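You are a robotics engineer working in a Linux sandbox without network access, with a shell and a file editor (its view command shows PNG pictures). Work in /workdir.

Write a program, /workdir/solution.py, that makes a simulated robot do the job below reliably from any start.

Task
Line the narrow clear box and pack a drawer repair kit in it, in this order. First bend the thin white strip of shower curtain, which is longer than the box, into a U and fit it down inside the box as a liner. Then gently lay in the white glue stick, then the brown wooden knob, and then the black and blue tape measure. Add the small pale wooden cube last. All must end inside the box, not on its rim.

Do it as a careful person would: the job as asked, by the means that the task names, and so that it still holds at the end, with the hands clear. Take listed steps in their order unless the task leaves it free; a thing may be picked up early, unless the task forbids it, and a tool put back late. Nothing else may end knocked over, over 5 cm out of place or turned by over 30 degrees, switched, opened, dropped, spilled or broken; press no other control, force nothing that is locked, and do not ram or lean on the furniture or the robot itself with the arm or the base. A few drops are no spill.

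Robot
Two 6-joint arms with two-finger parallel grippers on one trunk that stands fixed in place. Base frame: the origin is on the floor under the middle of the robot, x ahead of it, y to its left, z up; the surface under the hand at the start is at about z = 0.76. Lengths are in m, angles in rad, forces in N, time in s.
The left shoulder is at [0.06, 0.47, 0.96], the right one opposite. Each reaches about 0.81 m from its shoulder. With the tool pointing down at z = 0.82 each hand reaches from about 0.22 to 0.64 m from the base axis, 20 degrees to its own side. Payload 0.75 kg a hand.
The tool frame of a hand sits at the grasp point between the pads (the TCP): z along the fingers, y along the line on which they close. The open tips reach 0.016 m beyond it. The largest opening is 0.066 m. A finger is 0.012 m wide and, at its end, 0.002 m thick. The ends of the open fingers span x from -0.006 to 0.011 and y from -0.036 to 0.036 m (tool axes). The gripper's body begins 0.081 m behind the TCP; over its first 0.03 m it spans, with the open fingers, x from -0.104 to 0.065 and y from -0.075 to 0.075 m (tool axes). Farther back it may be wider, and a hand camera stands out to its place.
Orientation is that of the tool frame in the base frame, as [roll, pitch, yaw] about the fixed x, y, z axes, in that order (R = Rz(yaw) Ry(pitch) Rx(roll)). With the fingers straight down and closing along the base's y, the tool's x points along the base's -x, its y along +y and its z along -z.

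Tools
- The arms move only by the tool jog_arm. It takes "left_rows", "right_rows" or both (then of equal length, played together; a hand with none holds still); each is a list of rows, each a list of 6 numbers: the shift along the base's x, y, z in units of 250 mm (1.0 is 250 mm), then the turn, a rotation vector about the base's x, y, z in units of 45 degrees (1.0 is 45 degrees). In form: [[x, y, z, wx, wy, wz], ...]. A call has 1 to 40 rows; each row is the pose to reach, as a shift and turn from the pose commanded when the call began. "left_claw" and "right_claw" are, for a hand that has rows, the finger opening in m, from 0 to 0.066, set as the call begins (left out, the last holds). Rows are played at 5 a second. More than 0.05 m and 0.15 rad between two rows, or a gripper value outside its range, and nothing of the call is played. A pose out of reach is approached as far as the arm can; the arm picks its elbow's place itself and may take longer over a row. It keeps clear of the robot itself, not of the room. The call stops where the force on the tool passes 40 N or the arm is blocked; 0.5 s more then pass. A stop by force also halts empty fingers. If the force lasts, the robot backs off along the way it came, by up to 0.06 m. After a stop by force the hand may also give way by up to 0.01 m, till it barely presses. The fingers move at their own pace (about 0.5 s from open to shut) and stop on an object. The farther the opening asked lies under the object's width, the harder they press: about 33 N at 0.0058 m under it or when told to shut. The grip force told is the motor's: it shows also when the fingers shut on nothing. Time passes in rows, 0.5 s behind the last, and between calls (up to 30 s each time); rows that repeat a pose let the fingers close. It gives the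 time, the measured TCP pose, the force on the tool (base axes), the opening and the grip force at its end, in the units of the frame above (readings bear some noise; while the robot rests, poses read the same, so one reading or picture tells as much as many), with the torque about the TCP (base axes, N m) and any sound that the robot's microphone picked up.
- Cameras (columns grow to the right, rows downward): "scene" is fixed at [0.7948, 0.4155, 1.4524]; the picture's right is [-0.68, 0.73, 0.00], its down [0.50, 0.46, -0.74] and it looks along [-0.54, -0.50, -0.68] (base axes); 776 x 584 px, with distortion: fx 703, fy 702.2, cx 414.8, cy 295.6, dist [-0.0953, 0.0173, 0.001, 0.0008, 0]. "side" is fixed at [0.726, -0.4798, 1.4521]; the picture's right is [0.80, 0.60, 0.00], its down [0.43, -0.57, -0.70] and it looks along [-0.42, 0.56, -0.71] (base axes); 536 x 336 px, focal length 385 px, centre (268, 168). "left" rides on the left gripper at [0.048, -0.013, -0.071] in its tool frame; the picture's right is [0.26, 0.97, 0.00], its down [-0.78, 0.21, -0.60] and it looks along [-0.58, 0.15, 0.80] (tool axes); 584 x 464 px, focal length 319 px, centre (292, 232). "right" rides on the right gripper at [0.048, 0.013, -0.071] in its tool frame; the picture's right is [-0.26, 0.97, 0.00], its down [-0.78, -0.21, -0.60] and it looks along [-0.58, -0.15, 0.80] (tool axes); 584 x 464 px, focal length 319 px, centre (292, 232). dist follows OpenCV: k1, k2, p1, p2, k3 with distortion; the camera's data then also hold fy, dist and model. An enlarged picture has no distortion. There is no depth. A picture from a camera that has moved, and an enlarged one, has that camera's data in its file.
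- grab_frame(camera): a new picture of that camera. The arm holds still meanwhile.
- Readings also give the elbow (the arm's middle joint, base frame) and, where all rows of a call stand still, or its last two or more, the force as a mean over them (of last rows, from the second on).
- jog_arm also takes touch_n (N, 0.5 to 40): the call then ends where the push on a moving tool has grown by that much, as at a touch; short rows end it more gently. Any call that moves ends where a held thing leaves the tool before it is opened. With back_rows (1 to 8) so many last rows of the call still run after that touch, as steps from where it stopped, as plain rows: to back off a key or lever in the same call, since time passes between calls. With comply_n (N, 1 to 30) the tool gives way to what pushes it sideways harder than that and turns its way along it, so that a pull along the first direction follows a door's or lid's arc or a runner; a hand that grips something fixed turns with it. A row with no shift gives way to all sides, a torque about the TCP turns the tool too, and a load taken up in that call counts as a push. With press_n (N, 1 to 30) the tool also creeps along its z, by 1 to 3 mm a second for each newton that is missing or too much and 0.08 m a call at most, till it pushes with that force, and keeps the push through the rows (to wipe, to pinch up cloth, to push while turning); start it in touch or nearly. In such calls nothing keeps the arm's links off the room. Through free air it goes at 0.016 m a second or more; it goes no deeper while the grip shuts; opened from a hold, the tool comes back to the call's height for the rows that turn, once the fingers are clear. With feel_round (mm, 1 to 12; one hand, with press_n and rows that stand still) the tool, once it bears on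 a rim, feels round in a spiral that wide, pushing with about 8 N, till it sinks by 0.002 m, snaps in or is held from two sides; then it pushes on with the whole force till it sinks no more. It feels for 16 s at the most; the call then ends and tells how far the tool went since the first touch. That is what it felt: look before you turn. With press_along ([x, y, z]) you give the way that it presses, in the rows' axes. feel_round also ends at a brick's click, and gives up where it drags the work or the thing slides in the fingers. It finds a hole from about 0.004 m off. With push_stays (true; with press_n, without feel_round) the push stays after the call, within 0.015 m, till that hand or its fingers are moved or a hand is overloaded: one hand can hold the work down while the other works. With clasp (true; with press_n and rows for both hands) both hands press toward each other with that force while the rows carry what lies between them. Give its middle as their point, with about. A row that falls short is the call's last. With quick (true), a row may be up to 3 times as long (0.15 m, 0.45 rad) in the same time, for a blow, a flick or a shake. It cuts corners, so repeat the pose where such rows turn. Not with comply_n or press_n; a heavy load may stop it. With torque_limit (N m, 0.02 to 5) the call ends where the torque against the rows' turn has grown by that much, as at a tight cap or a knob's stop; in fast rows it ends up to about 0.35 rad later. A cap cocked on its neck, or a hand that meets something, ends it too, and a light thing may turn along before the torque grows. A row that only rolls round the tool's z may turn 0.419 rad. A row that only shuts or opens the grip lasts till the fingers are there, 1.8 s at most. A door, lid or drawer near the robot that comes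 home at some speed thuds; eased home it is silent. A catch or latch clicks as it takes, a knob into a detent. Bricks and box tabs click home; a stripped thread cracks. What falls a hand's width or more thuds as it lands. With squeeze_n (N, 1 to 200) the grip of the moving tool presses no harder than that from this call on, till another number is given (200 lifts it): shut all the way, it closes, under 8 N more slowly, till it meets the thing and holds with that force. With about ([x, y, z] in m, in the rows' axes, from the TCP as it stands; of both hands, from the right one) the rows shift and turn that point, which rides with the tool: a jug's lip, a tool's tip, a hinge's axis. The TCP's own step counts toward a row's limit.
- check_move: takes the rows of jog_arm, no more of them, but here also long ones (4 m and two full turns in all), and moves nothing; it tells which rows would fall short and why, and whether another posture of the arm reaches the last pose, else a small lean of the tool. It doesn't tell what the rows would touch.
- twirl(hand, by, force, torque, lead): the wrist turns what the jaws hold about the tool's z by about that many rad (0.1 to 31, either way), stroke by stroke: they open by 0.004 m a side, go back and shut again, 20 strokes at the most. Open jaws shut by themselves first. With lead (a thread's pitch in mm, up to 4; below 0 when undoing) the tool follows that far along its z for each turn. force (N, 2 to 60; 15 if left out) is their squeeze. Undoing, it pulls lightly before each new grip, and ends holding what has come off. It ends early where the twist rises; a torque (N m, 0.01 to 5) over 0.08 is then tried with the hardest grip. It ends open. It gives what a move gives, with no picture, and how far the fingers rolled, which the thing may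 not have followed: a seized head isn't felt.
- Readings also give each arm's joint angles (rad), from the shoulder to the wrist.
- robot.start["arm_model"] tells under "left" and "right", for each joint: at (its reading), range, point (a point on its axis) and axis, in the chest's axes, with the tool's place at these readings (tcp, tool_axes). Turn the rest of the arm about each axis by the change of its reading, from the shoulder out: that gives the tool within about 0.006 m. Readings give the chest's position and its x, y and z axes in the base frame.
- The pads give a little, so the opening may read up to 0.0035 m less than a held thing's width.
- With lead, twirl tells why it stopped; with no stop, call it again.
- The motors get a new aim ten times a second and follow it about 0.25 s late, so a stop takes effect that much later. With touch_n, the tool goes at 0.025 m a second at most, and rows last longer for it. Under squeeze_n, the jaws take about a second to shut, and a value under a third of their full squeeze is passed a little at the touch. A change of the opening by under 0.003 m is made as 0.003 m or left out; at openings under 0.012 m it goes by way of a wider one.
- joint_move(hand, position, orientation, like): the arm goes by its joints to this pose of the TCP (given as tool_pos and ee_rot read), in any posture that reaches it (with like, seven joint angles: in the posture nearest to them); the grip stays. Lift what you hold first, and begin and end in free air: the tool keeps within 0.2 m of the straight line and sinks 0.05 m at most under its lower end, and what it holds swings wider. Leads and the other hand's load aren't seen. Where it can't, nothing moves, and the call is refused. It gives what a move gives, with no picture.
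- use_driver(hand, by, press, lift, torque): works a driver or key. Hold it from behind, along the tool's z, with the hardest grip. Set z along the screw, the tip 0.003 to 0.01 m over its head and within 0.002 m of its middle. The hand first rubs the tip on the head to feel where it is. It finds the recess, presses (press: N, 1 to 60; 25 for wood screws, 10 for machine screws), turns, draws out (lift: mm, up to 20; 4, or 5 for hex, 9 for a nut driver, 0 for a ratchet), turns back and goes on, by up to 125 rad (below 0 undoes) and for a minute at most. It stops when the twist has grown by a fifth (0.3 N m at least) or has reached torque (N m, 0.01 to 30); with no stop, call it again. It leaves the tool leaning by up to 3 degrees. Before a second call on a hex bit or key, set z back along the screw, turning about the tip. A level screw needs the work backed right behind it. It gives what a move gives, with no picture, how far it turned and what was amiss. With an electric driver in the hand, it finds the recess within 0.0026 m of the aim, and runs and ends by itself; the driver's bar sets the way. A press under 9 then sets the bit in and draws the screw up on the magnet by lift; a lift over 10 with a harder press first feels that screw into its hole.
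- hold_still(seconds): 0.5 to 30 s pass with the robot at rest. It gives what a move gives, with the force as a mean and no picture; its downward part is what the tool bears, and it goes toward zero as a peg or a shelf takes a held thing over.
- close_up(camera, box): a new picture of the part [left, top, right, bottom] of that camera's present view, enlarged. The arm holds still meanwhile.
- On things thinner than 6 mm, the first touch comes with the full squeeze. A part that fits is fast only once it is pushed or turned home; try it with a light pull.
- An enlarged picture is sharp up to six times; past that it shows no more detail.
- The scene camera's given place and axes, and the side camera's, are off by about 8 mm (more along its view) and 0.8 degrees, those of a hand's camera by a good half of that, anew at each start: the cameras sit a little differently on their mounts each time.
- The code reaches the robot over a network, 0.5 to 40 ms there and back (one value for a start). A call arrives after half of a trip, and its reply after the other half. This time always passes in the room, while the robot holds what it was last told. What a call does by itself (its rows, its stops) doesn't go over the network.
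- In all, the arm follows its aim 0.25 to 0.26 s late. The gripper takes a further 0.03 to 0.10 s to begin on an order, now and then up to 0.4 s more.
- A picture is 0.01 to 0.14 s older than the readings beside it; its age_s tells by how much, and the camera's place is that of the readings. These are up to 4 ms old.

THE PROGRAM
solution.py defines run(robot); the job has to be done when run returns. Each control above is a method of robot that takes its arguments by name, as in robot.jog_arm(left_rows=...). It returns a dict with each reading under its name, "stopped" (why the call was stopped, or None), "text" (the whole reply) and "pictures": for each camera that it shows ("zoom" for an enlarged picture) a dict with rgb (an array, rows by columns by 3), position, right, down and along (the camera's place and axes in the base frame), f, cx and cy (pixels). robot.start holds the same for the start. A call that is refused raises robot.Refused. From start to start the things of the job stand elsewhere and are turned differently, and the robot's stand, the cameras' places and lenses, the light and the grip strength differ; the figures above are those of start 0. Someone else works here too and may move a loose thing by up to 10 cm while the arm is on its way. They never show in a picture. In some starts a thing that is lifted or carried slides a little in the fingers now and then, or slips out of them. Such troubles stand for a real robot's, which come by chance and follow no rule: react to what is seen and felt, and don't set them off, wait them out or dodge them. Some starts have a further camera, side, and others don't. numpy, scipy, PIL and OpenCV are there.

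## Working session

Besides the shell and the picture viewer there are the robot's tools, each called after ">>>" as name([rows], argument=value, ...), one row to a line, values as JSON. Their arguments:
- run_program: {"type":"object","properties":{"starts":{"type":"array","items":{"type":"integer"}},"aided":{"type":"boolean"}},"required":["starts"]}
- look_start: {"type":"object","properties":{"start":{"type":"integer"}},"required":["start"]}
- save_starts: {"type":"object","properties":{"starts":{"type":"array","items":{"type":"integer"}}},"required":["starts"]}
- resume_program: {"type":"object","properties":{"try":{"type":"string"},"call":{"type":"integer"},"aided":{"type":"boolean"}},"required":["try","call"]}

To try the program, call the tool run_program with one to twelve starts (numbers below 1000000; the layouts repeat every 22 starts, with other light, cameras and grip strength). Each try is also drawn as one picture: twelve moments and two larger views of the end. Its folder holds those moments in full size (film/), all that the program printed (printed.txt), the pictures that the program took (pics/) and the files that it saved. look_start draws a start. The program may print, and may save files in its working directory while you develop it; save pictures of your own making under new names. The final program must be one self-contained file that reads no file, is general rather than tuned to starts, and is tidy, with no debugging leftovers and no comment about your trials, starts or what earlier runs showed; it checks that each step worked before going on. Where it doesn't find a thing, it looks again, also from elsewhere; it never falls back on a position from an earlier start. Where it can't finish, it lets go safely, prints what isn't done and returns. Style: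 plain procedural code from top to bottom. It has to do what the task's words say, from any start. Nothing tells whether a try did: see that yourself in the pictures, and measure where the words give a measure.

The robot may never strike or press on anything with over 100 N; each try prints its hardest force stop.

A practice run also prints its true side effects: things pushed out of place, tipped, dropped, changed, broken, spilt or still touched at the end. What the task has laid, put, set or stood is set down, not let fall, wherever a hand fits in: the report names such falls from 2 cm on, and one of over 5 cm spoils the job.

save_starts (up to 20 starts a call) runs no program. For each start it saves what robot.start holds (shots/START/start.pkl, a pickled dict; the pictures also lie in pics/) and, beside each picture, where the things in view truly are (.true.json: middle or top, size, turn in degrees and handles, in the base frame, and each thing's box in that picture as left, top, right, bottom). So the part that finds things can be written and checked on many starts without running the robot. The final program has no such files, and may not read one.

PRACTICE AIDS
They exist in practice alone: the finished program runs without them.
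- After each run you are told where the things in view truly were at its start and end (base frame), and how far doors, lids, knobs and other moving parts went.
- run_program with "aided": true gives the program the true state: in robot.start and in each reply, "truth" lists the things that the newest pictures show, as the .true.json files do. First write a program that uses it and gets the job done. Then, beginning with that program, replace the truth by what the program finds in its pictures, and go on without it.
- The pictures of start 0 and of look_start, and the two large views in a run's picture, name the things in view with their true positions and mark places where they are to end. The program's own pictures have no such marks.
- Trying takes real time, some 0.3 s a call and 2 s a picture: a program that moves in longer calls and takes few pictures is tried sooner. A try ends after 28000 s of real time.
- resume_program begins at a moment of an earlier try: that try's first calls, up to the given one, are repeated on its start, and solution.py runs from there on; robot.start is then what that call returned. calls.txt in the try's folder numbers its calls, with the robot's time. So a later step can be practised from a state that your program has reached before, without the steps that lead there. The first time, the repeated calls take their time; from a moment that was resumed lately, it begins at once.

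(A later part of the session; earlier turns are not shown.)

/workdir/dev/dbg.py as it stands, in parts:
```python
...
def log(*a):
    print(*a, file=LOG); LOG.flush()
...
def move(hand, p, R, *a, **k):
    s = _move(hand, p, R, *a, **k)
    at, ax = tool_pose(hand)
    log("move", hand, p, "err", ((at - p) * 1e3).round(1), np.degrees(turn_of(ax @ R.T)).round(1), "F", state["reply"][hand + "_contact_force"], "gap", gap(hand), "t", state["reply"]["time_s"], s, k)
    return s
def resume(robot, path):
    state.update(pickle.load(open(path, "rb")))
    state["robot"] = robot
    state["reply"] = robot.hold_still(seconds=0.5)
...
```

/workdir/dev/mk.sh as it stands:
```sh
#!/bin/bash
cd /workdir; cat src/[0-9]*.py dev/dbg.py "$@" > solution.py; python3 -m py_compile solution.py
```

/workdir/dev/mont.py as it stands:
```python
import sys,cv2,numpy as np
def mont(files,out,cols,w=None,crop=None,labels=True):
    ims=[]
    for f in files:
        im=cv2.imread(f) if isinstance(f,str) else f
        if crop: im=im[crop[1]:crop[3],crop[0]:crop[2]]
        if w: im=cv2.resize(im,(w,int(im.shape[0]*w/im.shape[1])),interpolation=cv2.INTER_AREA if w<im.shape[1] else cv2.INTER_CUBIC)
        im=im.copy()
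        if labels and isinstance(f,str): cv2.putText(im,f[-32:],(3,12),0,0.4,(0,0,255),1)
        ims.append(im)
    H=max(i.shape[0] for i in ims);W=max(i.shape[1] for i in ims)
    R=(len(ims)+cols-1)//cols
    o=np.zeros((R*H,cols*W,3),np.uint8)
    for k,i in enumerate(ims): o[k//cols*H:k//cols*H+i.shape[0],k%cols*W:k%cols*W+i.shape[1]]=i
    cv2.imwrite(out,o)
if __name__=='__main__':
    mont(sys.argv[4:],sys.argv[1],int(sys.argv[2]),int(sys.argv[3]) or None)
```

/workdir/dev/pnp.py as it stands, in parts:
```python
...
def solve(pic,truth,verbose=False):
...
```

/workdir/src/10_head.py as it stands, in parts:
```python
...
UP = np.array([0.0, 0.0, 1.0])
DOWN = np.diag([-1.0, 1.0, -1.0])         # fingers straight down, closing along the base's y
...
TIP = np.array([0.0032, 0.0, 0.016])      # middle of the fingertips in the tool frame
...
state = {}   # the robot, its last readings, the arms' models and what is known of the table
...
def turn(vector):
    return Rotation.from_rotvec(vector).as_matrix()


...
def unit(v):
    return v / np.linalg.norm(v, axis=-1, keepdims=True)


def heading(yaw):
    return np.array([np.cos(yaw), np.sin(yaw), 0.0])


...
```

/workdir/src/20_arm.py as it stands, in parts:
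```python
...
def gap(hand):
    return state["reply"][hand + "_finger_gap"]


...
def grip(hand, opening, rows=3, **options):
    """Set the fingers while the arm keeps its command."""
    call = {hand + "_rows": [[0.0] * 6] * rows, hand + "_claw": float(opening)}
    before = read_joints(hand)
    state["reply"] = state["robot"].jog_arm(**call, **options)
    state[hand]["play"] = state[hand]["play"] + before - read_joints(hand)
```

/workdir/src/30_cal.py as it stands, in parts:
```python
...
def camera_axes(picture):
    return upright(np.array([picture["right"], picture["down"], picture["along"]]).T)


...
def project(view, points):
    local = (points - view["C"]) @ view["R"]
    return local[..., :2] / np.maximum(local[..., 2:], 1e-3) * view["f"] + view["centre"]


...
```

View /tmp/m.png

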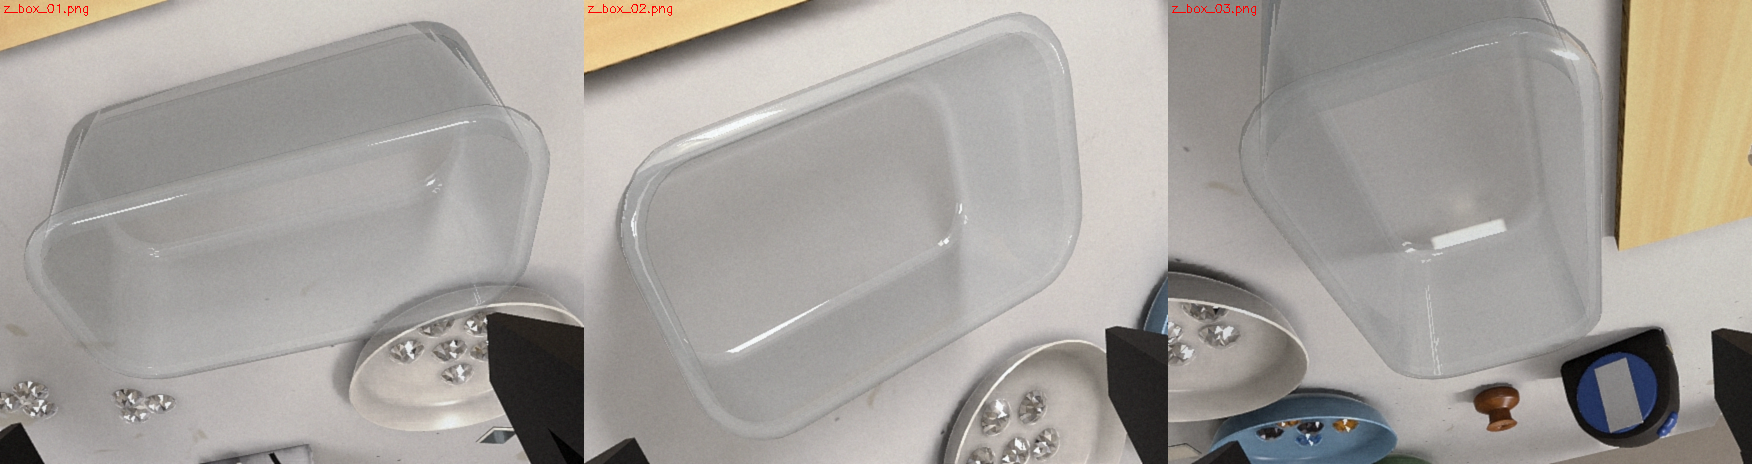

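View /tmp/m2.png

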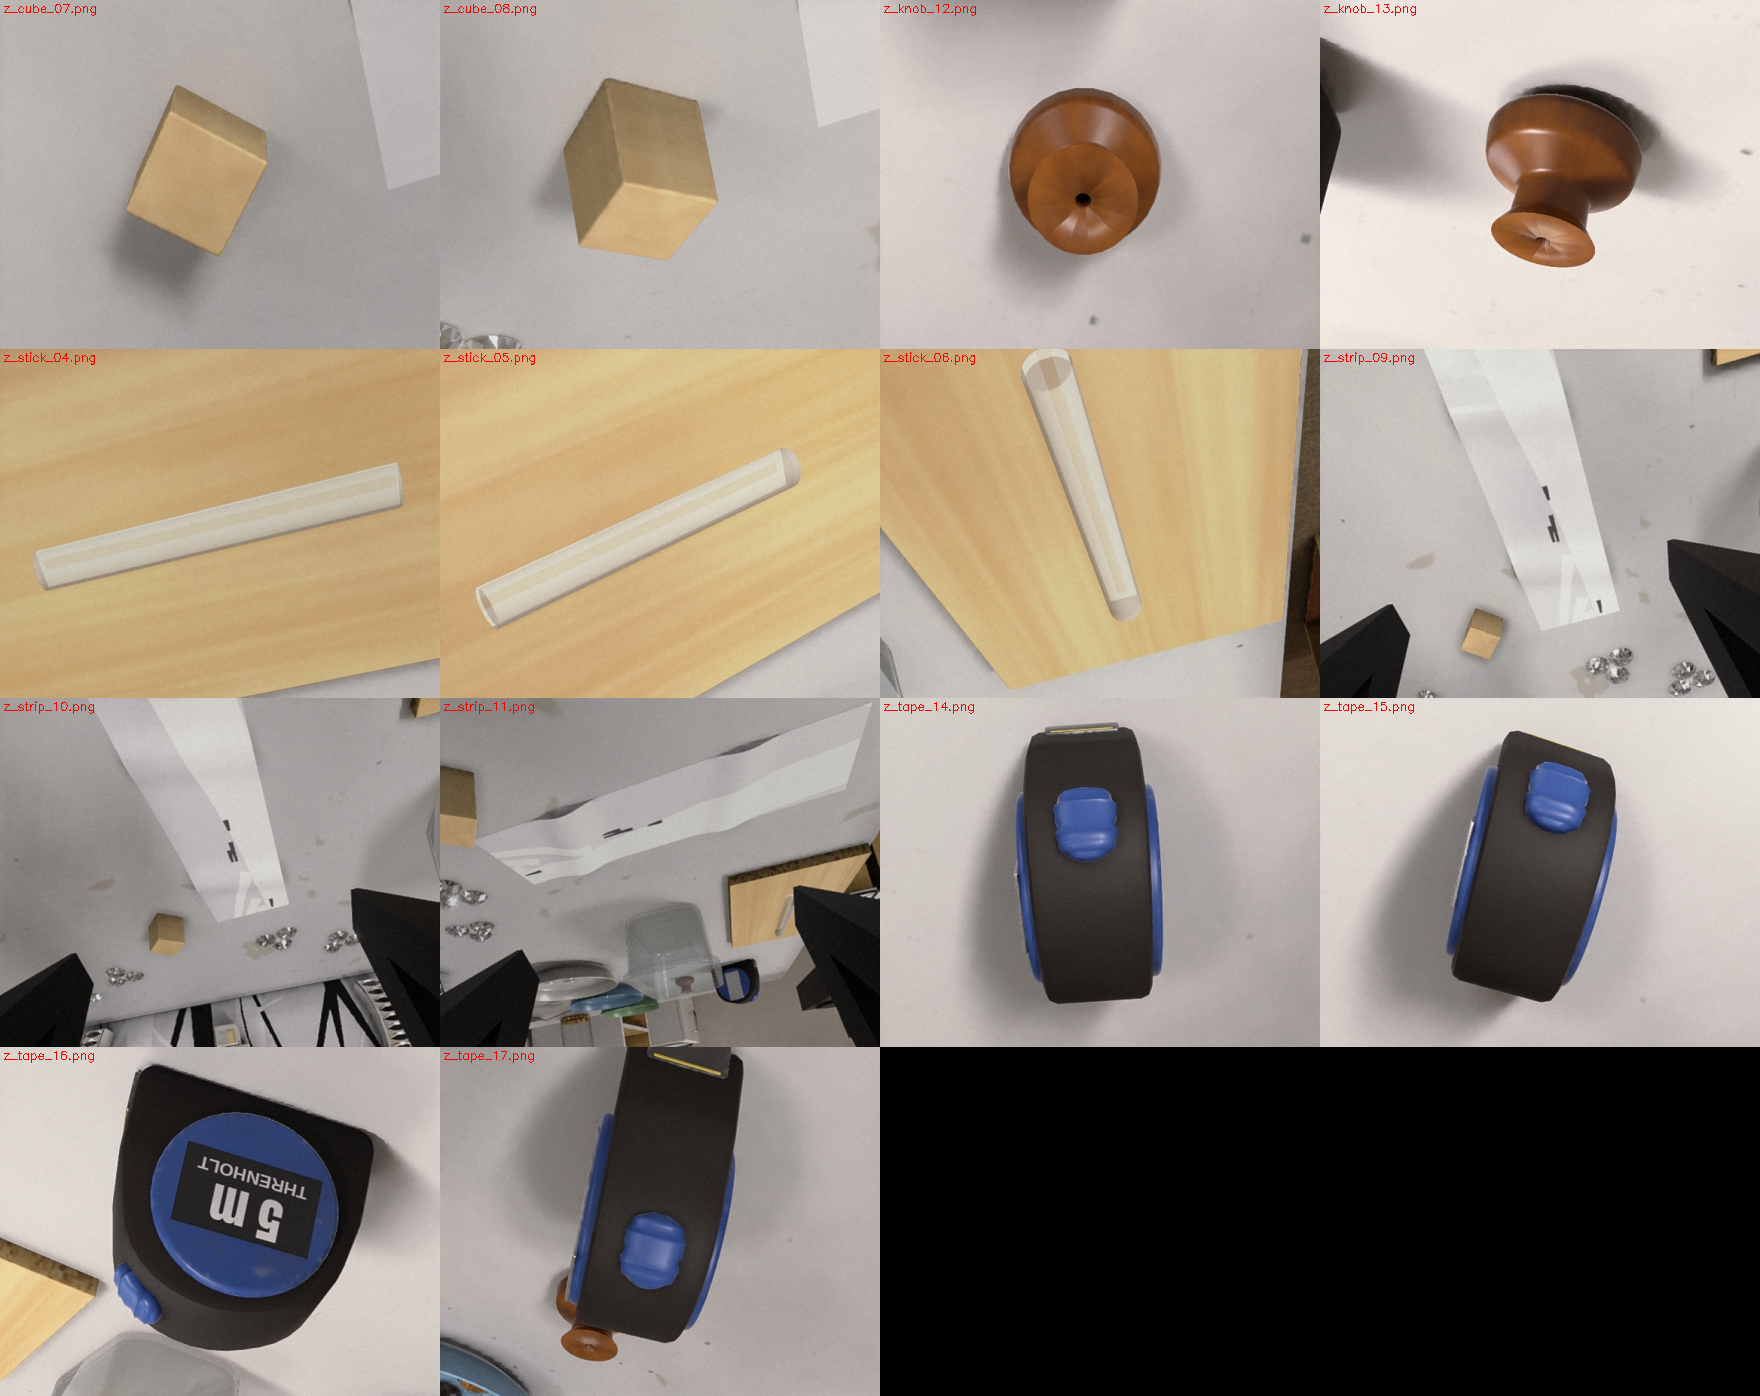

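```bash
cd /workdir; cat > dev/lib.py <<'EOF'
import glob, pickle, time, sys
for _f in sorted(glob.glob('/workdir/src/[0-9]*.py')): exec(compile(open(_f).read(), _f, 'exec'))
np.set_printoptions(suppress=True, linewidth=200, precision=4)
from mont import mont
def load(p): return pickle.load(open(p, 'rb'))
def rectify(v, origin, ex, ey, w, h, res=0.0002, grid=0.01):
    a = np.arange(-w, w, res); b = np.arange(-h, h, res)
    P = np.array(origin) + a[None, :, None] * np.array(ex) + b[:, None, None] * np.array(ey)
    uv = project(v, P).astype(np.float32)
    im = cv2.remap(v['rgb'], uv[..., 0], uv[..., 1], cv2.INTER_CUBIC)[..., ::-1].copy()
    if grid:
        for x in np.arange(-0.2, 0.2, grid):
            for y in np.arange(-0.2, 0.2, grid):
                if abs(x) < w and abs(y) < h:
                    cv2.circle(im, (int(round((x + w) / res)), int(round((y + h) / res))), 3 if abs(x) < 1e-6 or abs(y) < 1e-6 else 1, (0, 0, 255), -1)
    return im
EOF
cat > /tmp/a.py <<'EOF'
import sys; sys.path.insert(0,'/workdir/dev')
from lib import *
Z = load('/workdir/runs/008_start0/zooms.pkl')
ims=[]
for k in (0,1):
    for z in (0.821,0.764):
        im=rectify(Z[k],[0.4,0,z],[0,1,0],[1,0,0],0.09,0.055)
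        ims.append(cv2.convertScaleAbs(im,alpha=2.2,beta=-220))
mont(ims,'/tmp/m.png',2)
ims=[]
c=np.array([0.42,0.259,0.773]); v=Z[12]; d=unit((v['C']-c)*[1,1,0]); ims.append(rectify(v,c,np.cross(UP,d),-UP,0.04,0.04,0.00015,0.005))
ims.append(rectify(Z[11],[0.42,0.259,0.787],[0,1,0],[1,0,0],0.04,0.04,0.00015,0.005))
c=np.array([0.333,0.239,0.793]); a=heading(np.radians(-162)); b=np.cross(UP,a); s=np.sign((Z[15]['C']-c)@b)
ims.append(rectify(Z[15],c+s*b*0.0125,a,-UP,0.045,0.045,0.00016,0.005))
ims.append(rectify(Z[13],c+UP*0.0,a,b,0.045,0.045,0.00016,0.005))
ims.append(rectify(Z[13],c+UP*0.03,a,b,0.045,0.045,0.00016,0.005))
ims.append(rectify(Z[6],[0.459,-0.262,0.784],[0,1,0],[1,0,0],0.04,0.04,0.00015,0.005))
mont(ims,'/tmp/m2.png',3)
EOF
python3 /tmp/a.py
```

```text
(no output)
```

View /tmp/m.png

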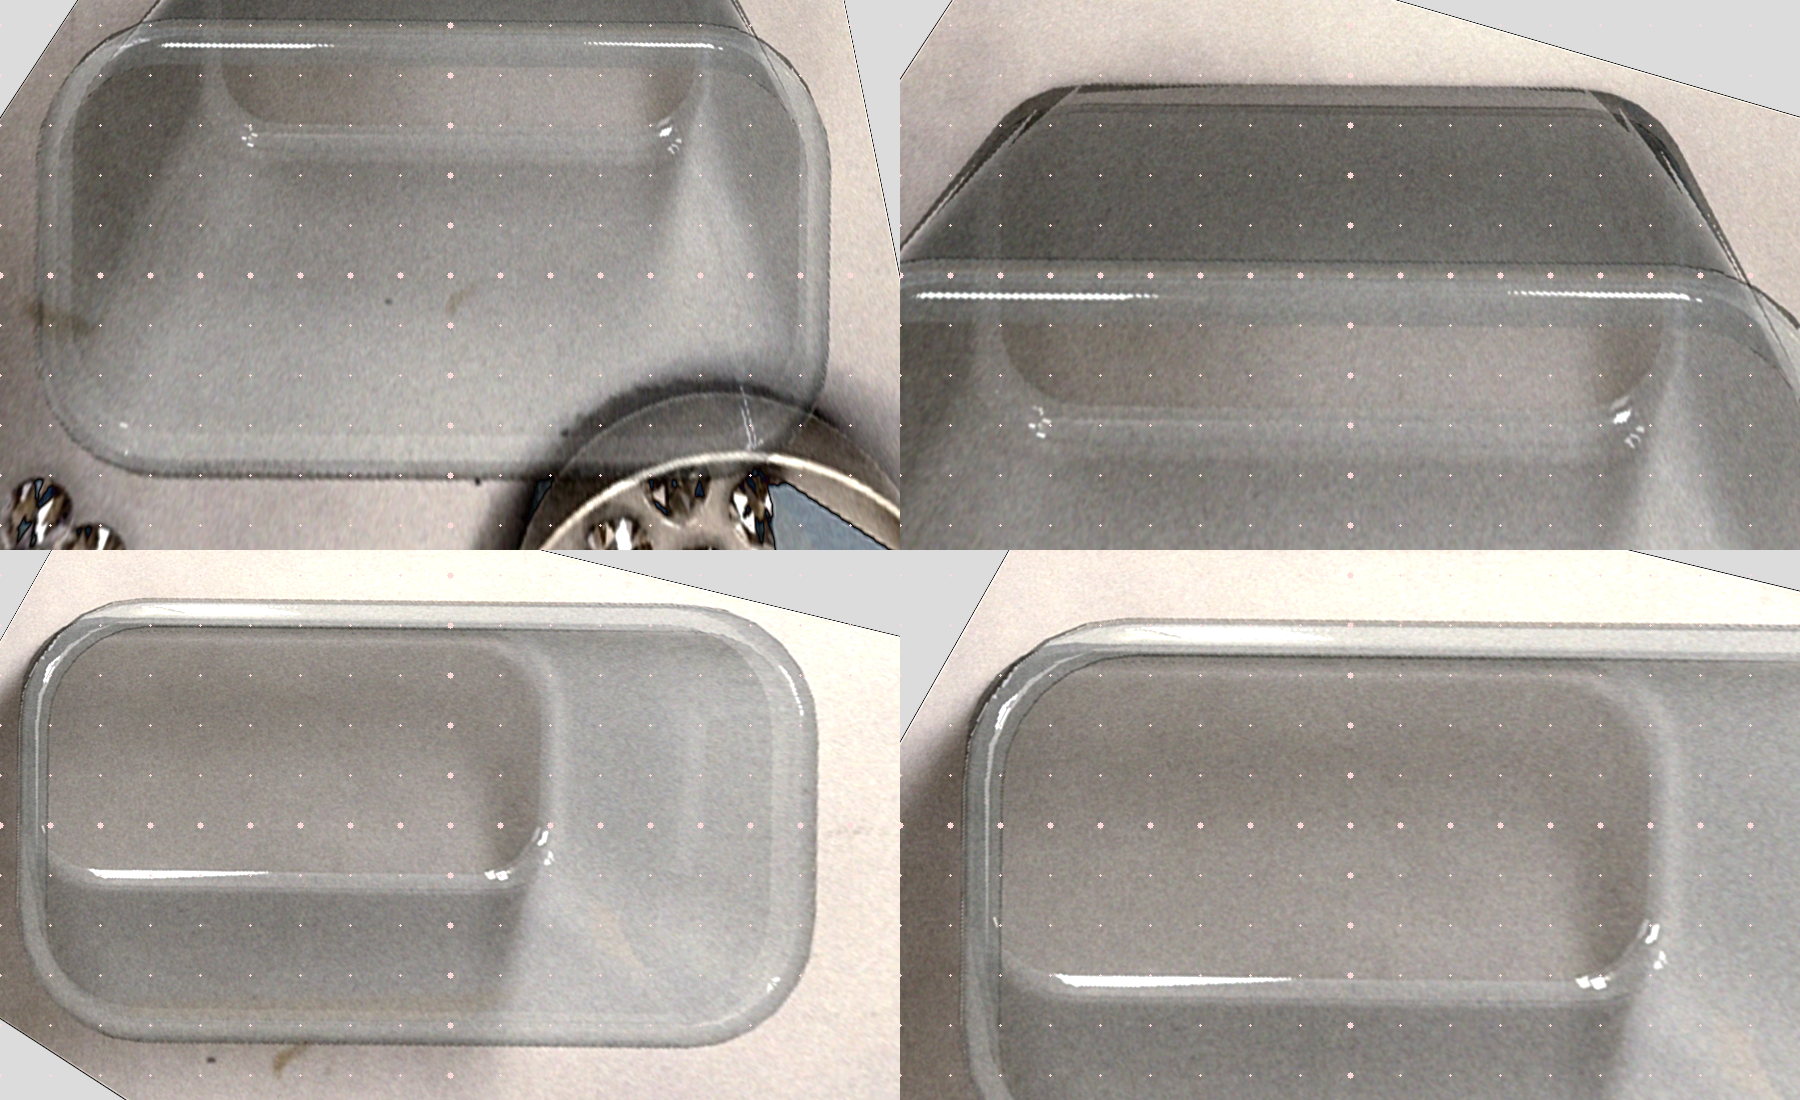

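View /tmp/m2.png

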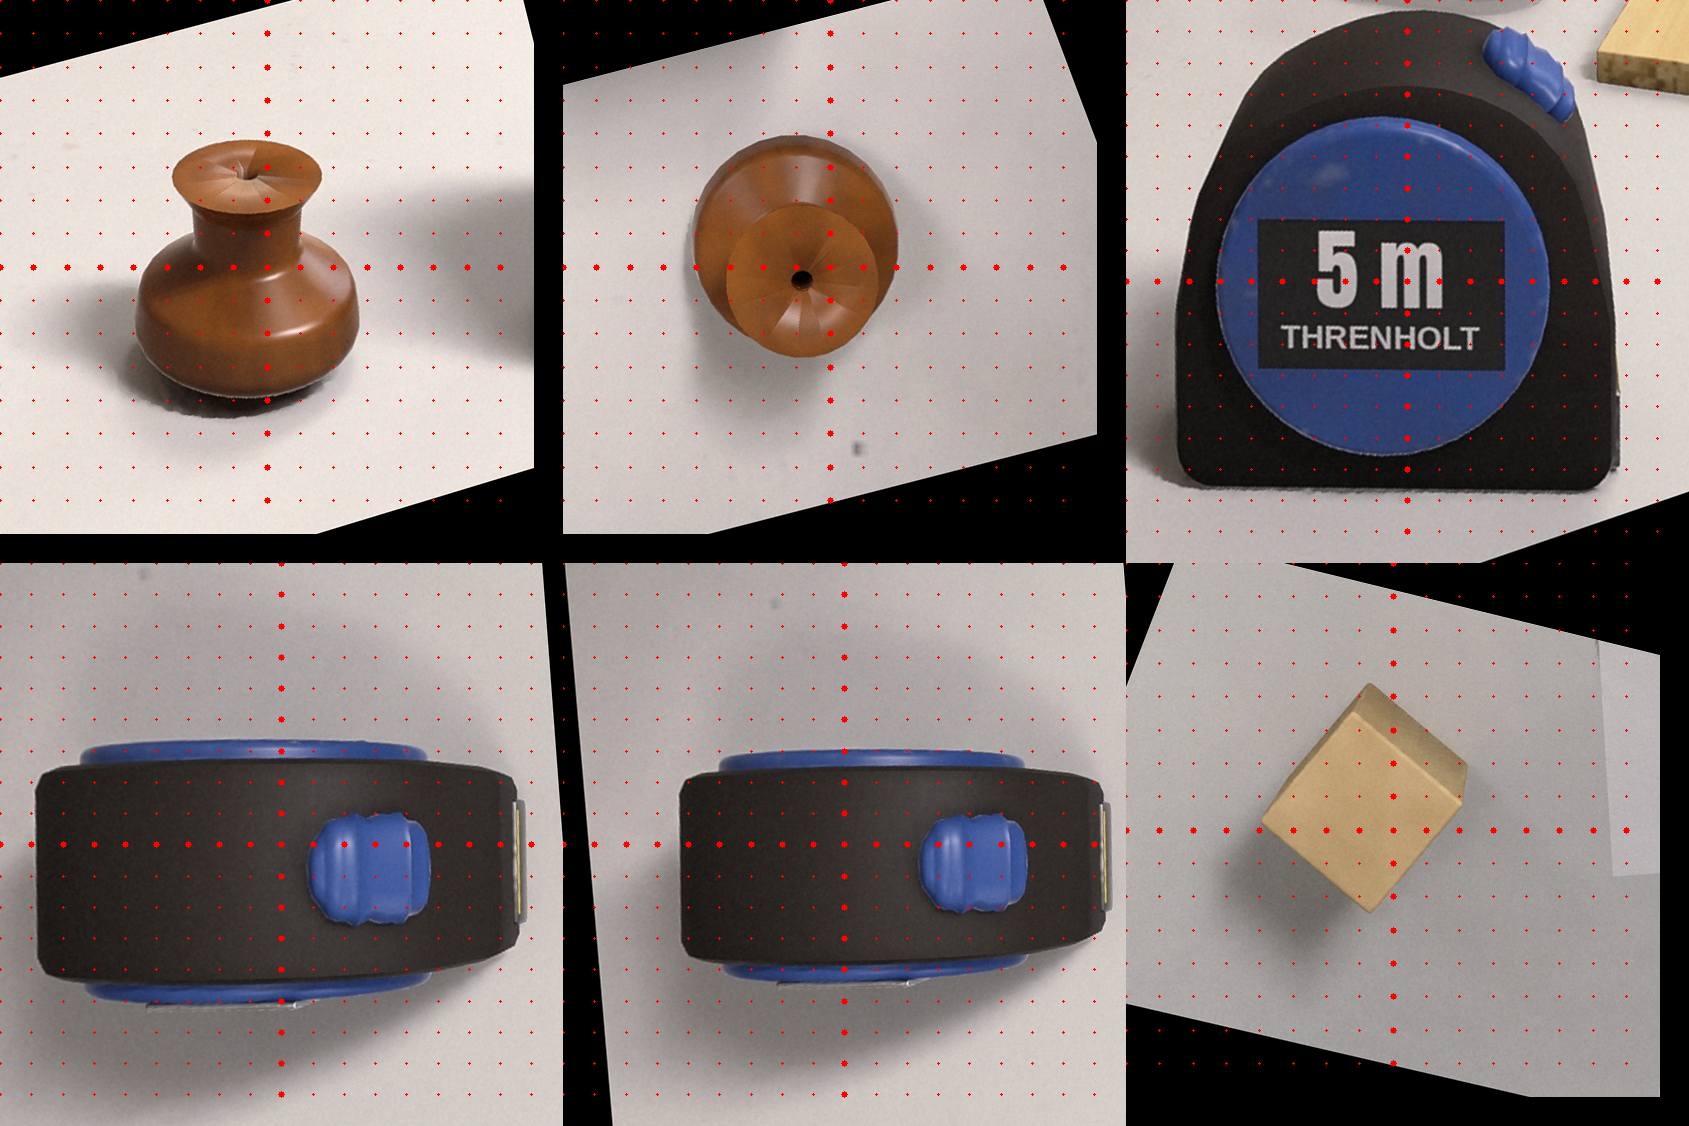

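```bash
cd /workdir; ls runs/004_start0 runs/004_start0/pics | head -70 | tr '\n' ' '; cat dev/e2.py | head -60
```

```text
runs/004_start0: calls.txt film film.png pics printed.txt solution.py  runs/004_start0/pics: 000_left.json 000_left.png 000_right.json 000_right.png 000_scene.json 000_scene.png 000_side.json 000_side.png 014_right.json 014_right.png 015_zoom.json 015_zoom.png 017_right.json 017_right.png 018_zoom.json 018_zoom.png 021_right.json 021_right.png 022_zoom.json 022_zoom.png 024_zoom.json 024_zoom.png 026_right.json 026_right.png 027_zoom.json 027_zoom.png 028_scene.json 028_scene.png def run(robot):
    init(robot)
    r = move('left', [0.3, 0.3, 1.05])
    R = Rz(np.pi/2+0.075) @ DOWN
    x, y = 0.42, -0.196
    move('right', [x, y, 0.85], R, claw=0.035)
    for z in (0.82, 0.80, 0.79, 0.78, 0.775, 0.77, 0.765, 0.76, 0.755):
        move('right', [x, y, z], step=0.005)
    robot.grab_frame(camera='right')
    robot.close_up(camera='side', box=[150, 190, 270, 300])
    r = move('right', None, hold=3, claw=0.0)
    robot.grab_frame(camera='right')
    robot.close_up(camera='side', box=[150, 190, 270, 300])
    move('right', [x, y, 0.83], step=0.01)
    robot.grab_frame(camera='right')
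    robot.close_up(camera='side', box=[130, 150, 290, 300])
    r = move('right', [x, y, 0.88], step=0.02)
    r = robot.close_up(camera='side', box=[110, 110, 300, 300])
    print(thing(r, 'shower curtain scrap'))
    r = move('right', [x, y, 0.98], step=0.02)
    robot.grab_frame(camera='right')
    r = robot.close_up(camera='side', box=[110, 110, 300, 300])
    r = robot.grab_frame(camera='scene')
    print(thing(r, 'shower curtain scrap'))
```

```bash
cd /workdir/runs/004_start0; python3 ../../dev/mont.py /tmp/m.png 4 450 pics/01[4-9]*.png pics/02*.png; tail -3 printed.txt | cut -c1-900
```

```text
{'name': 'shower curtain scrap', 'centre': [0.392, -0.207, 0.803], 'corners': [[0.434, -0.233, 0.815], [0.437, -0.173, 0.813], [0.316, -0.192, 0.76], [0.328, -0.25, 0.76]], 'top_z': 0.859, 'own_corners': [[0.316, -0.192, 0.76], [0.328, -0.25, 0.76], [0.434, -0.233, 0.815], [0.437, -0.173, 0.813]], 'lies_open': 0.58}
right cmd [ 0.42  -0.196  0.98 ] err mm [ -1.8  -1.4 -15.4] deg [-1.1  3.4  0.2] F [-0.2, -1.4, -9.1] gap 0.0014 33.5 t 21.7 None []
{'name': 'shower curtain scrap', 'centre': [0.415, -0.201, 0.892], 'corners': [[0.439, -0.231, 0.915], [0.442, -0.171, 0.913], [0.402, -0.172, 0.87], [0.409, -0.233, 0.802]], 'top_z': 0.958, 'own_corners': [[0.402, -0.174, 0.8], [0.409, -0.233, 0.802], [0.439, -0.231, 0.915], [0.442, -0.171, 0.913]], 'lies_open': 0.19}
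```

View /tmp/m.png

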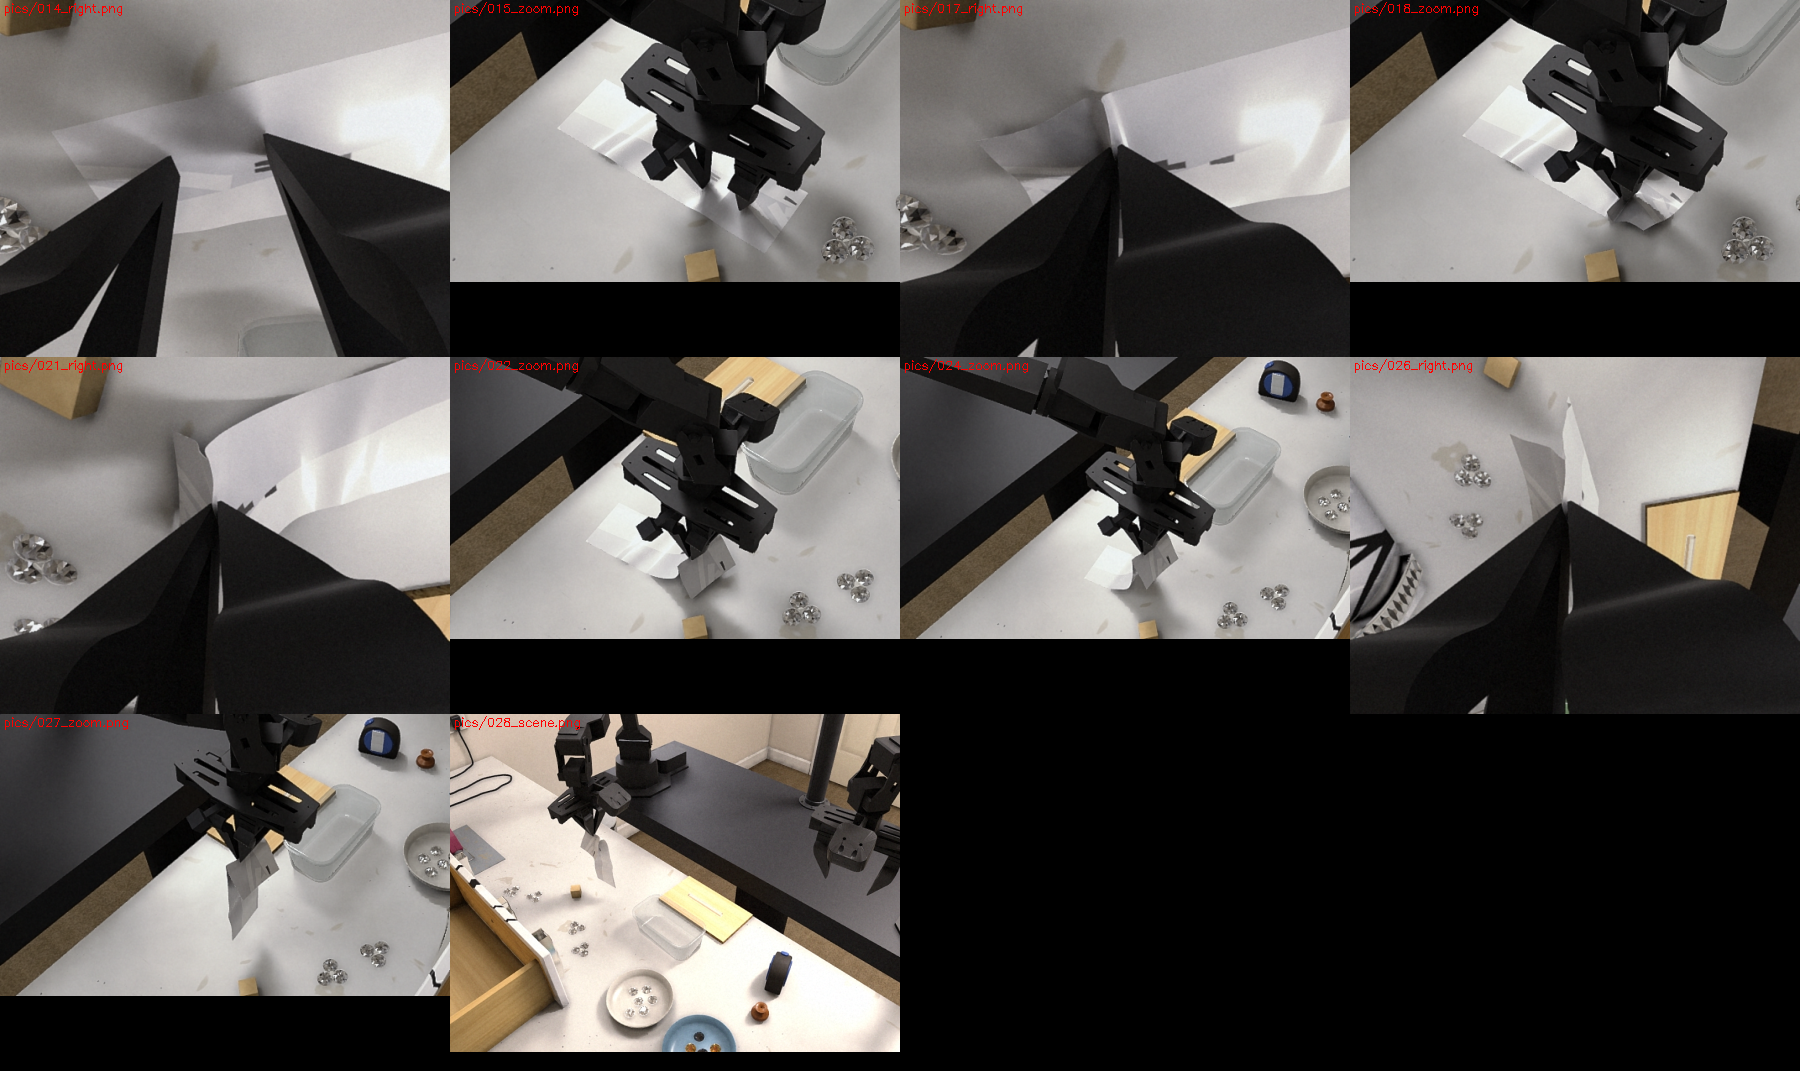

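```bash
cd /workdir; python3 dev/mont.py /tmp/m.png 3 600 shots/{0,1,2,3,4,5}/pics/000_scene.png; python3 - <<'EOF'
import cv2
im=cv2.imread('/workdir/shots/0/pics/000_side.png'); cv2.imwrite('/tmp/s.png',cv2.resize(im,None,fx=3,fy=3,interpolation=cv2.INTER_CUBIC))
EOF
```

```text
(no output)
```

View /tmp/m.png

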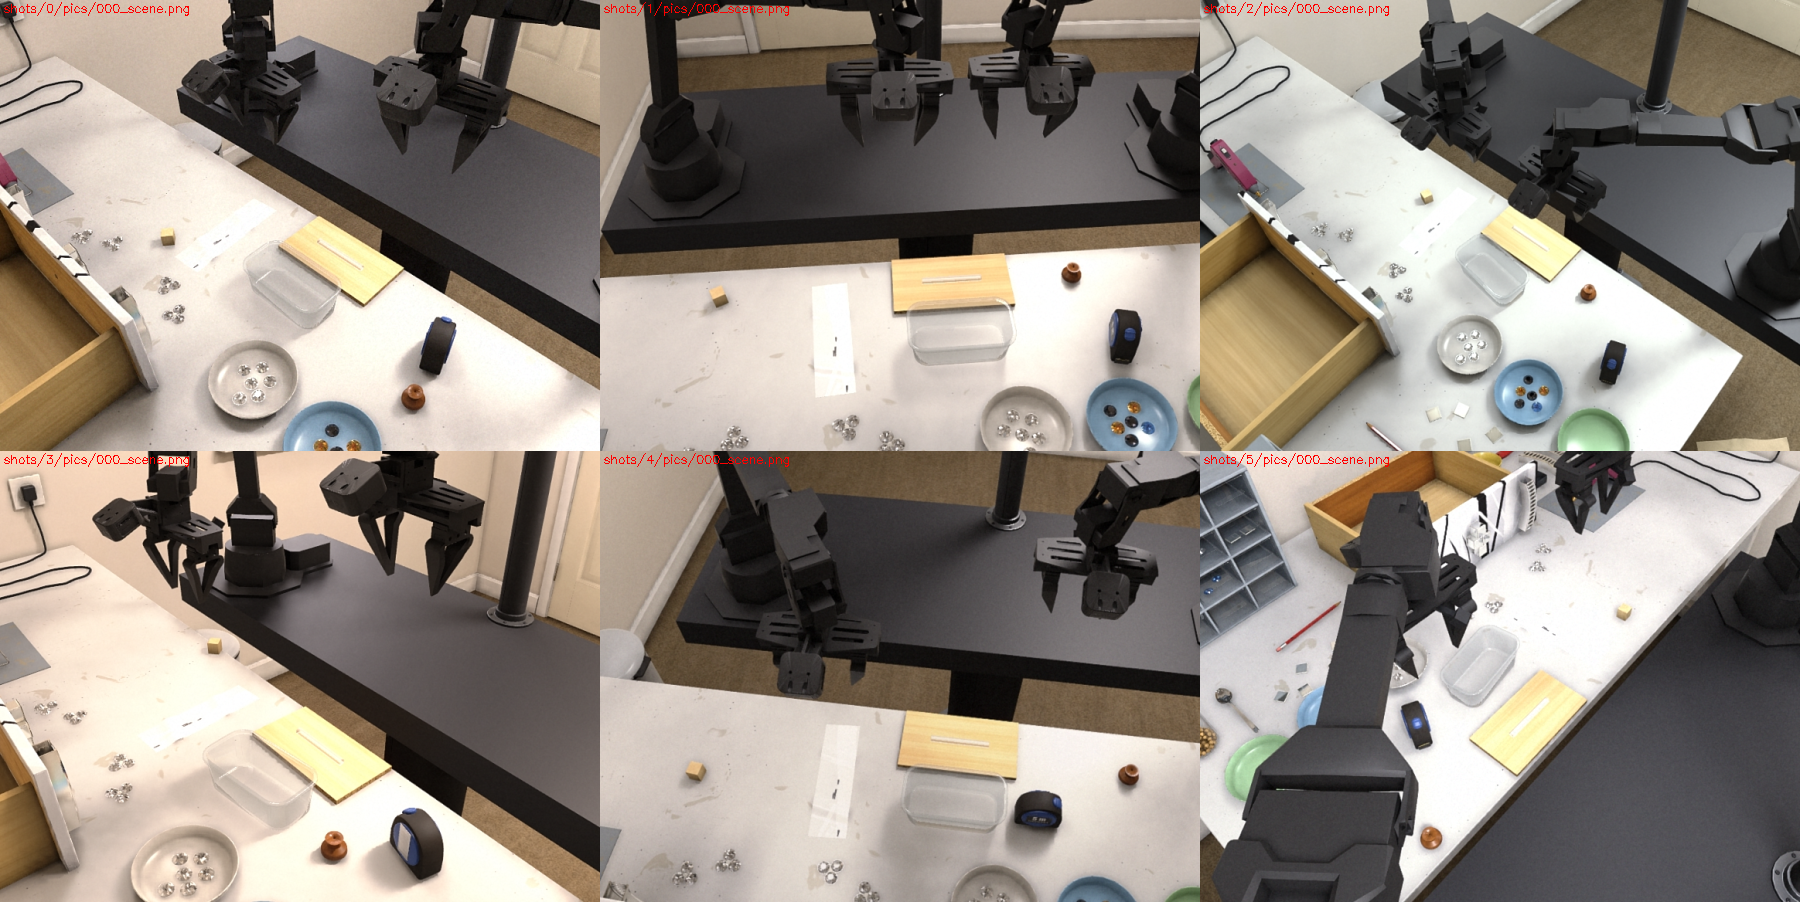

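View /tmp/s.png

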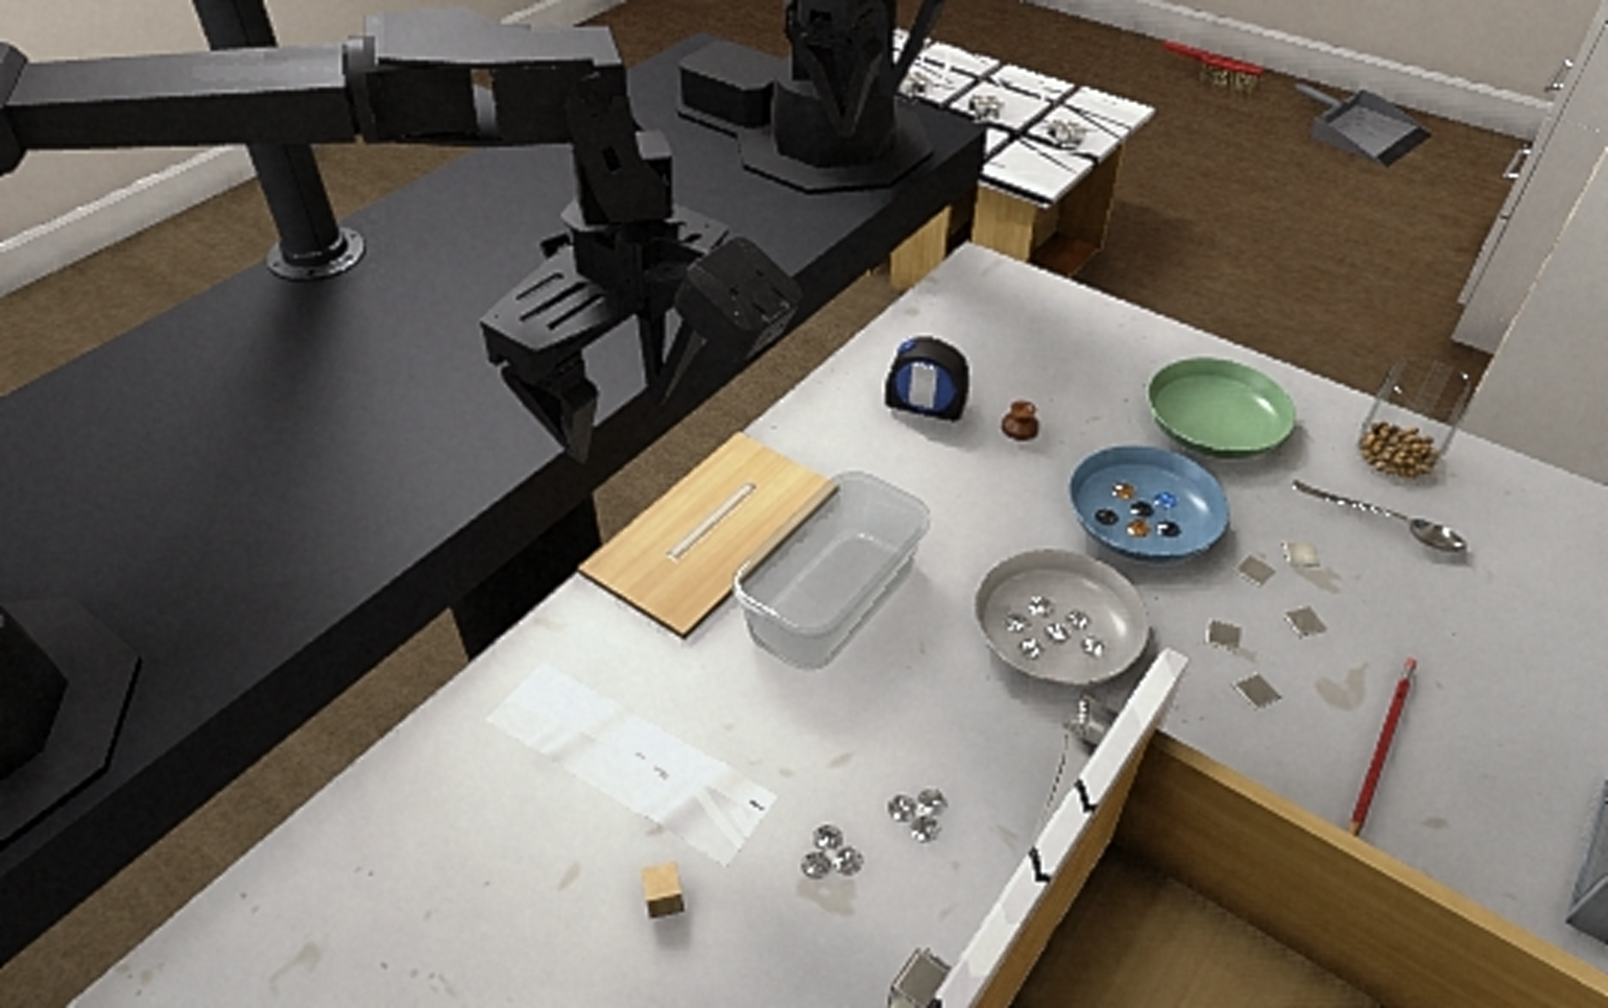

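```bash
cd /workdir; cat > /tmp/a.py <<'EOF'
import sys; sys.path.insert(0,'/workdir/dev')
from lib import *
def ray(s,px):
    p=load(f'/workdir/shots/{s}/start.pkl')['pictures']['scene']
    K=np.array([[p['f'],0,p['cx']],[0,p.get('fy',p['f']),p['cy']],[0,0,1]])
    n=cv2.undistortPoints(np.array([[px]],float)*776/600,K,np.array(p['dist']))[0,0]
    return np.array(p['position']),unit(camera_axes(p)@np.r_[n,1])
def tri(L):
    A=np.zeros((3,3));b=np.zeros(3)
    for s,px in L:
        C,d=ray(s,px);M=np.eye(3)-np.outer(d,d);A+=M;b+=M@C
    return np.linalg.solve(A,b)
print(tri([(0,(178,89)),(1,(2,232)),(2,(182,68)),(3,(181,573-451)),(4,(77,622-451))]))
print(tri([(0,(179,112)),(1,(6,254)),(3,(182,597-451)),(4,(84,641-451))]))
EOF
python3 /tmp/a.py
```

```text
[ 0.16   -0.612   0.8364]
[ 0.171  -0.6164  0.7748]
```

```bash
cd /workdir; cat >> dev/dbg.py <<'EOF'
def G(p):   # truth frame -> own frame for start 0
    return turn([0, 0, state.get("gauge", -0.0095)]) @ np.array(p, float)
def tipmove(hand, tip, R, **k):
    return move(hand, np.array(tip) - R @ TIP, R, **k)
def shot(tag, cam="side", box=(200, 90, 380, 250)):
    r = state["robot"].close_up(camera=cam, box=list(box))
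    state["n"] = state.get("n", 0) + 1
    cv2.imwrite("s%02d_%s.png" % (state["n"], tag), np.asarray(r["pictures"]["zoom"]["rgb"])[..., ::-1])
    for t in r.get("truth", []):
        if t["name"] == "shower curtain scrap": log(tag, t["own_corners"], t["top_z"], t["centre"], t["lies_open"])
EOF
cat > dev/e7.py <<'EOF'
def run(robot):
    resume(robot, "/workdir/runs/007_start0/state.pkl")
    h = "right"; T = state["table"]
    a = heading(np.radians(4.3) - 0.0095); c = G([0.37, -0.2, 0]); c[2] = T
    width, margin = 0.030, 0.004
    spot = c - a * (0.104 - margin - width / 2)
    R = turn([0, 0, np.radians(94.3) - 0.0095]) @ DOWN
    tipmove(h, spot + 0.08 * UP, R, claw=width)
    tipmove(h, spot + 0.015 * UP, R, within=0.002)
    tipmove(h, spot - 0.010 * UP, R, step=0.005, pressing=True)
    grip(h, 0.0, 6); log("gap", gap(h))
    shot("pinch", box=(130, 150, 290, 300))
    tipmove(h, spot + 0.06 * UP + 0.02 * a, R, step=0.015)
    shot("lift", box=(130, 150, 290, 300))
    tipmove(h, spot + 0.27 * UP + 0.1 * a, R, step=0.02)
    shot("hang", box=(130, 80, 350, 300))
    B = G([0.4, 0, 0]); B[2] = T; u = heading(np.pi / 2 - 0.0095); n = np.cross(u, UP)
    R0 = turn([0, 0, -0.0095]) @ DOWN
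    def at(y, z, tilt, **k):
        return tipmove(h, B + y * u + z * UP, turn(n * np.radians(tilt)) @ R0, **k)
    at(0.085, 0.27, 45, step=0.02); shot("over")
    at(0.085, 0.21, 45, step=0.01); shot("down")
    for y, z, t in ((0.05, 0.17, 40), (0.02, 0.13, 30), (-0.01, 0.10, 20), (-0.04, 0.07, 10), (-0.058, 0.045, 0)):
        at(y, z, t, step=0.008); shot("y%d" % (y * 1000)); shot("y%d" % (y * 1000), "scene", (290, 200, 530, 450))
    at(-0.058, 0.025, 0, step=0.005); shot("low")
    grip(h, 0.015, 4); shot("open")
    at(-0.05, 0.12, 0, step=0.008); shot("up"); shot("up", "scene", (290, 260, 500, 450))
EOF
dev/mk.sh dev/e7.py
```

```text
(no output)
```

>>> resume_program(try="007_start0", call=73, aided=true)

```text
start 0: the program ran to its end; ended at 110 s after 36 calls; force stops 0; side effects: none; picture: runs/009_start0/film.png
truly, at the start (base frame, m): shower curtain scrap middle [0.37, -0.2, 0.761], its own corners [[0.264, -0.178, 0.76], [0.268, -0.238, 0.76], [0.476, -0.222, 0.76], [0.472, -0.162, 0.76]], 100% lying open; ring box top [0.4, 0.0, 0.764], turned -90.0 degrees; glue stick middle [0.28, 0.0, 0.774], turned 0.0 degrees; old wooden knob middle [0.42, 0.259, 0.773], turned -31.0 degrees; tape measure middle [0.333, 0.239, 0.793], turned -162.0 degrees; wooden block middle [0.459, -0.262, 0.772], turned -40.0 degrees; ring box middle [0.4, 0.0, 0.79], turned -90.0 degrees; trial board middle [0.28, 0.0, 0.764], turned -90.0 degrees; gem cluster middle [0.524, -0.178, 0.763], turned -15.0 degrees; gem cluster middle [0.552, -0.116, 0.763], turned -70.0 degrees; clear gem middle [0.528, 0.063, 0.767], turned -137.0 degrees; clear gem middle [0.549, 0.047, 0.767], turned -8.0 degrees; gem cluster middle [0.537, -0.337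, 0.763], turned 40.0 degrees; clear gem middle [0.536, 0.088, 0.767], turned 155.0 degrees; white dish middle [0.555, 0.075, 0.773], turned -90.0 degrees; clear gem middle [0.557, 0.071, 0.767], turned -133.0 degrees
truly, at the end (base frame, m): shower curtain scrap middle [0.398, -0.01, 0.778], its own corners [[0.421, -0.063, 0.813], [0.375, -0.052, 0.804], [0.371, 0.055, 0.816], [0.43, 0.052, 0.814]], 65% lying open; ring box top [0.399, -0.009, 0.764], turned -89.0 degrees; glue stick middle [0.28, 0.0, 0.774], turned 0.0 degrees; old wooden knob middle [0.42, 0.259, 0.773], turned -31.0 degrees; tape measure middle [0.333, 0.239, 0.793], turned -162.0 degrees; wooden block middle [0.459, -0.262, 0.772], turned -40.0 degrees; ring box middle [0.399, -0.009, 0.79], turned -89.0 degrees; trial board middle [0.28, 0.0, 0.764], turned -90.0 degrees; clear gem middle [0.528, 0.063, 0.767], turned -137.0 degrees; gem cluster middle [0.552, -0.116, 0.763], turned -70.0 degrees; clear gem middle [0.549, 0.047, 0.767], turned -8.0 degrees; gem cluster middle [0.524, -0.178, 0.763], turned -15.0 degrees; clear gem middle [0.536, 0.088, 0.767], turned 155.0 degrees; white dish middle [0.555, 0.075, 0.773], turned -90.0 degrees; clear gem middle [0.557, 0.071, 0.767], turned -133.0 degrees; clear gem middle [0.564, 0.093, 0.767], turned -67.0 degrees
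```

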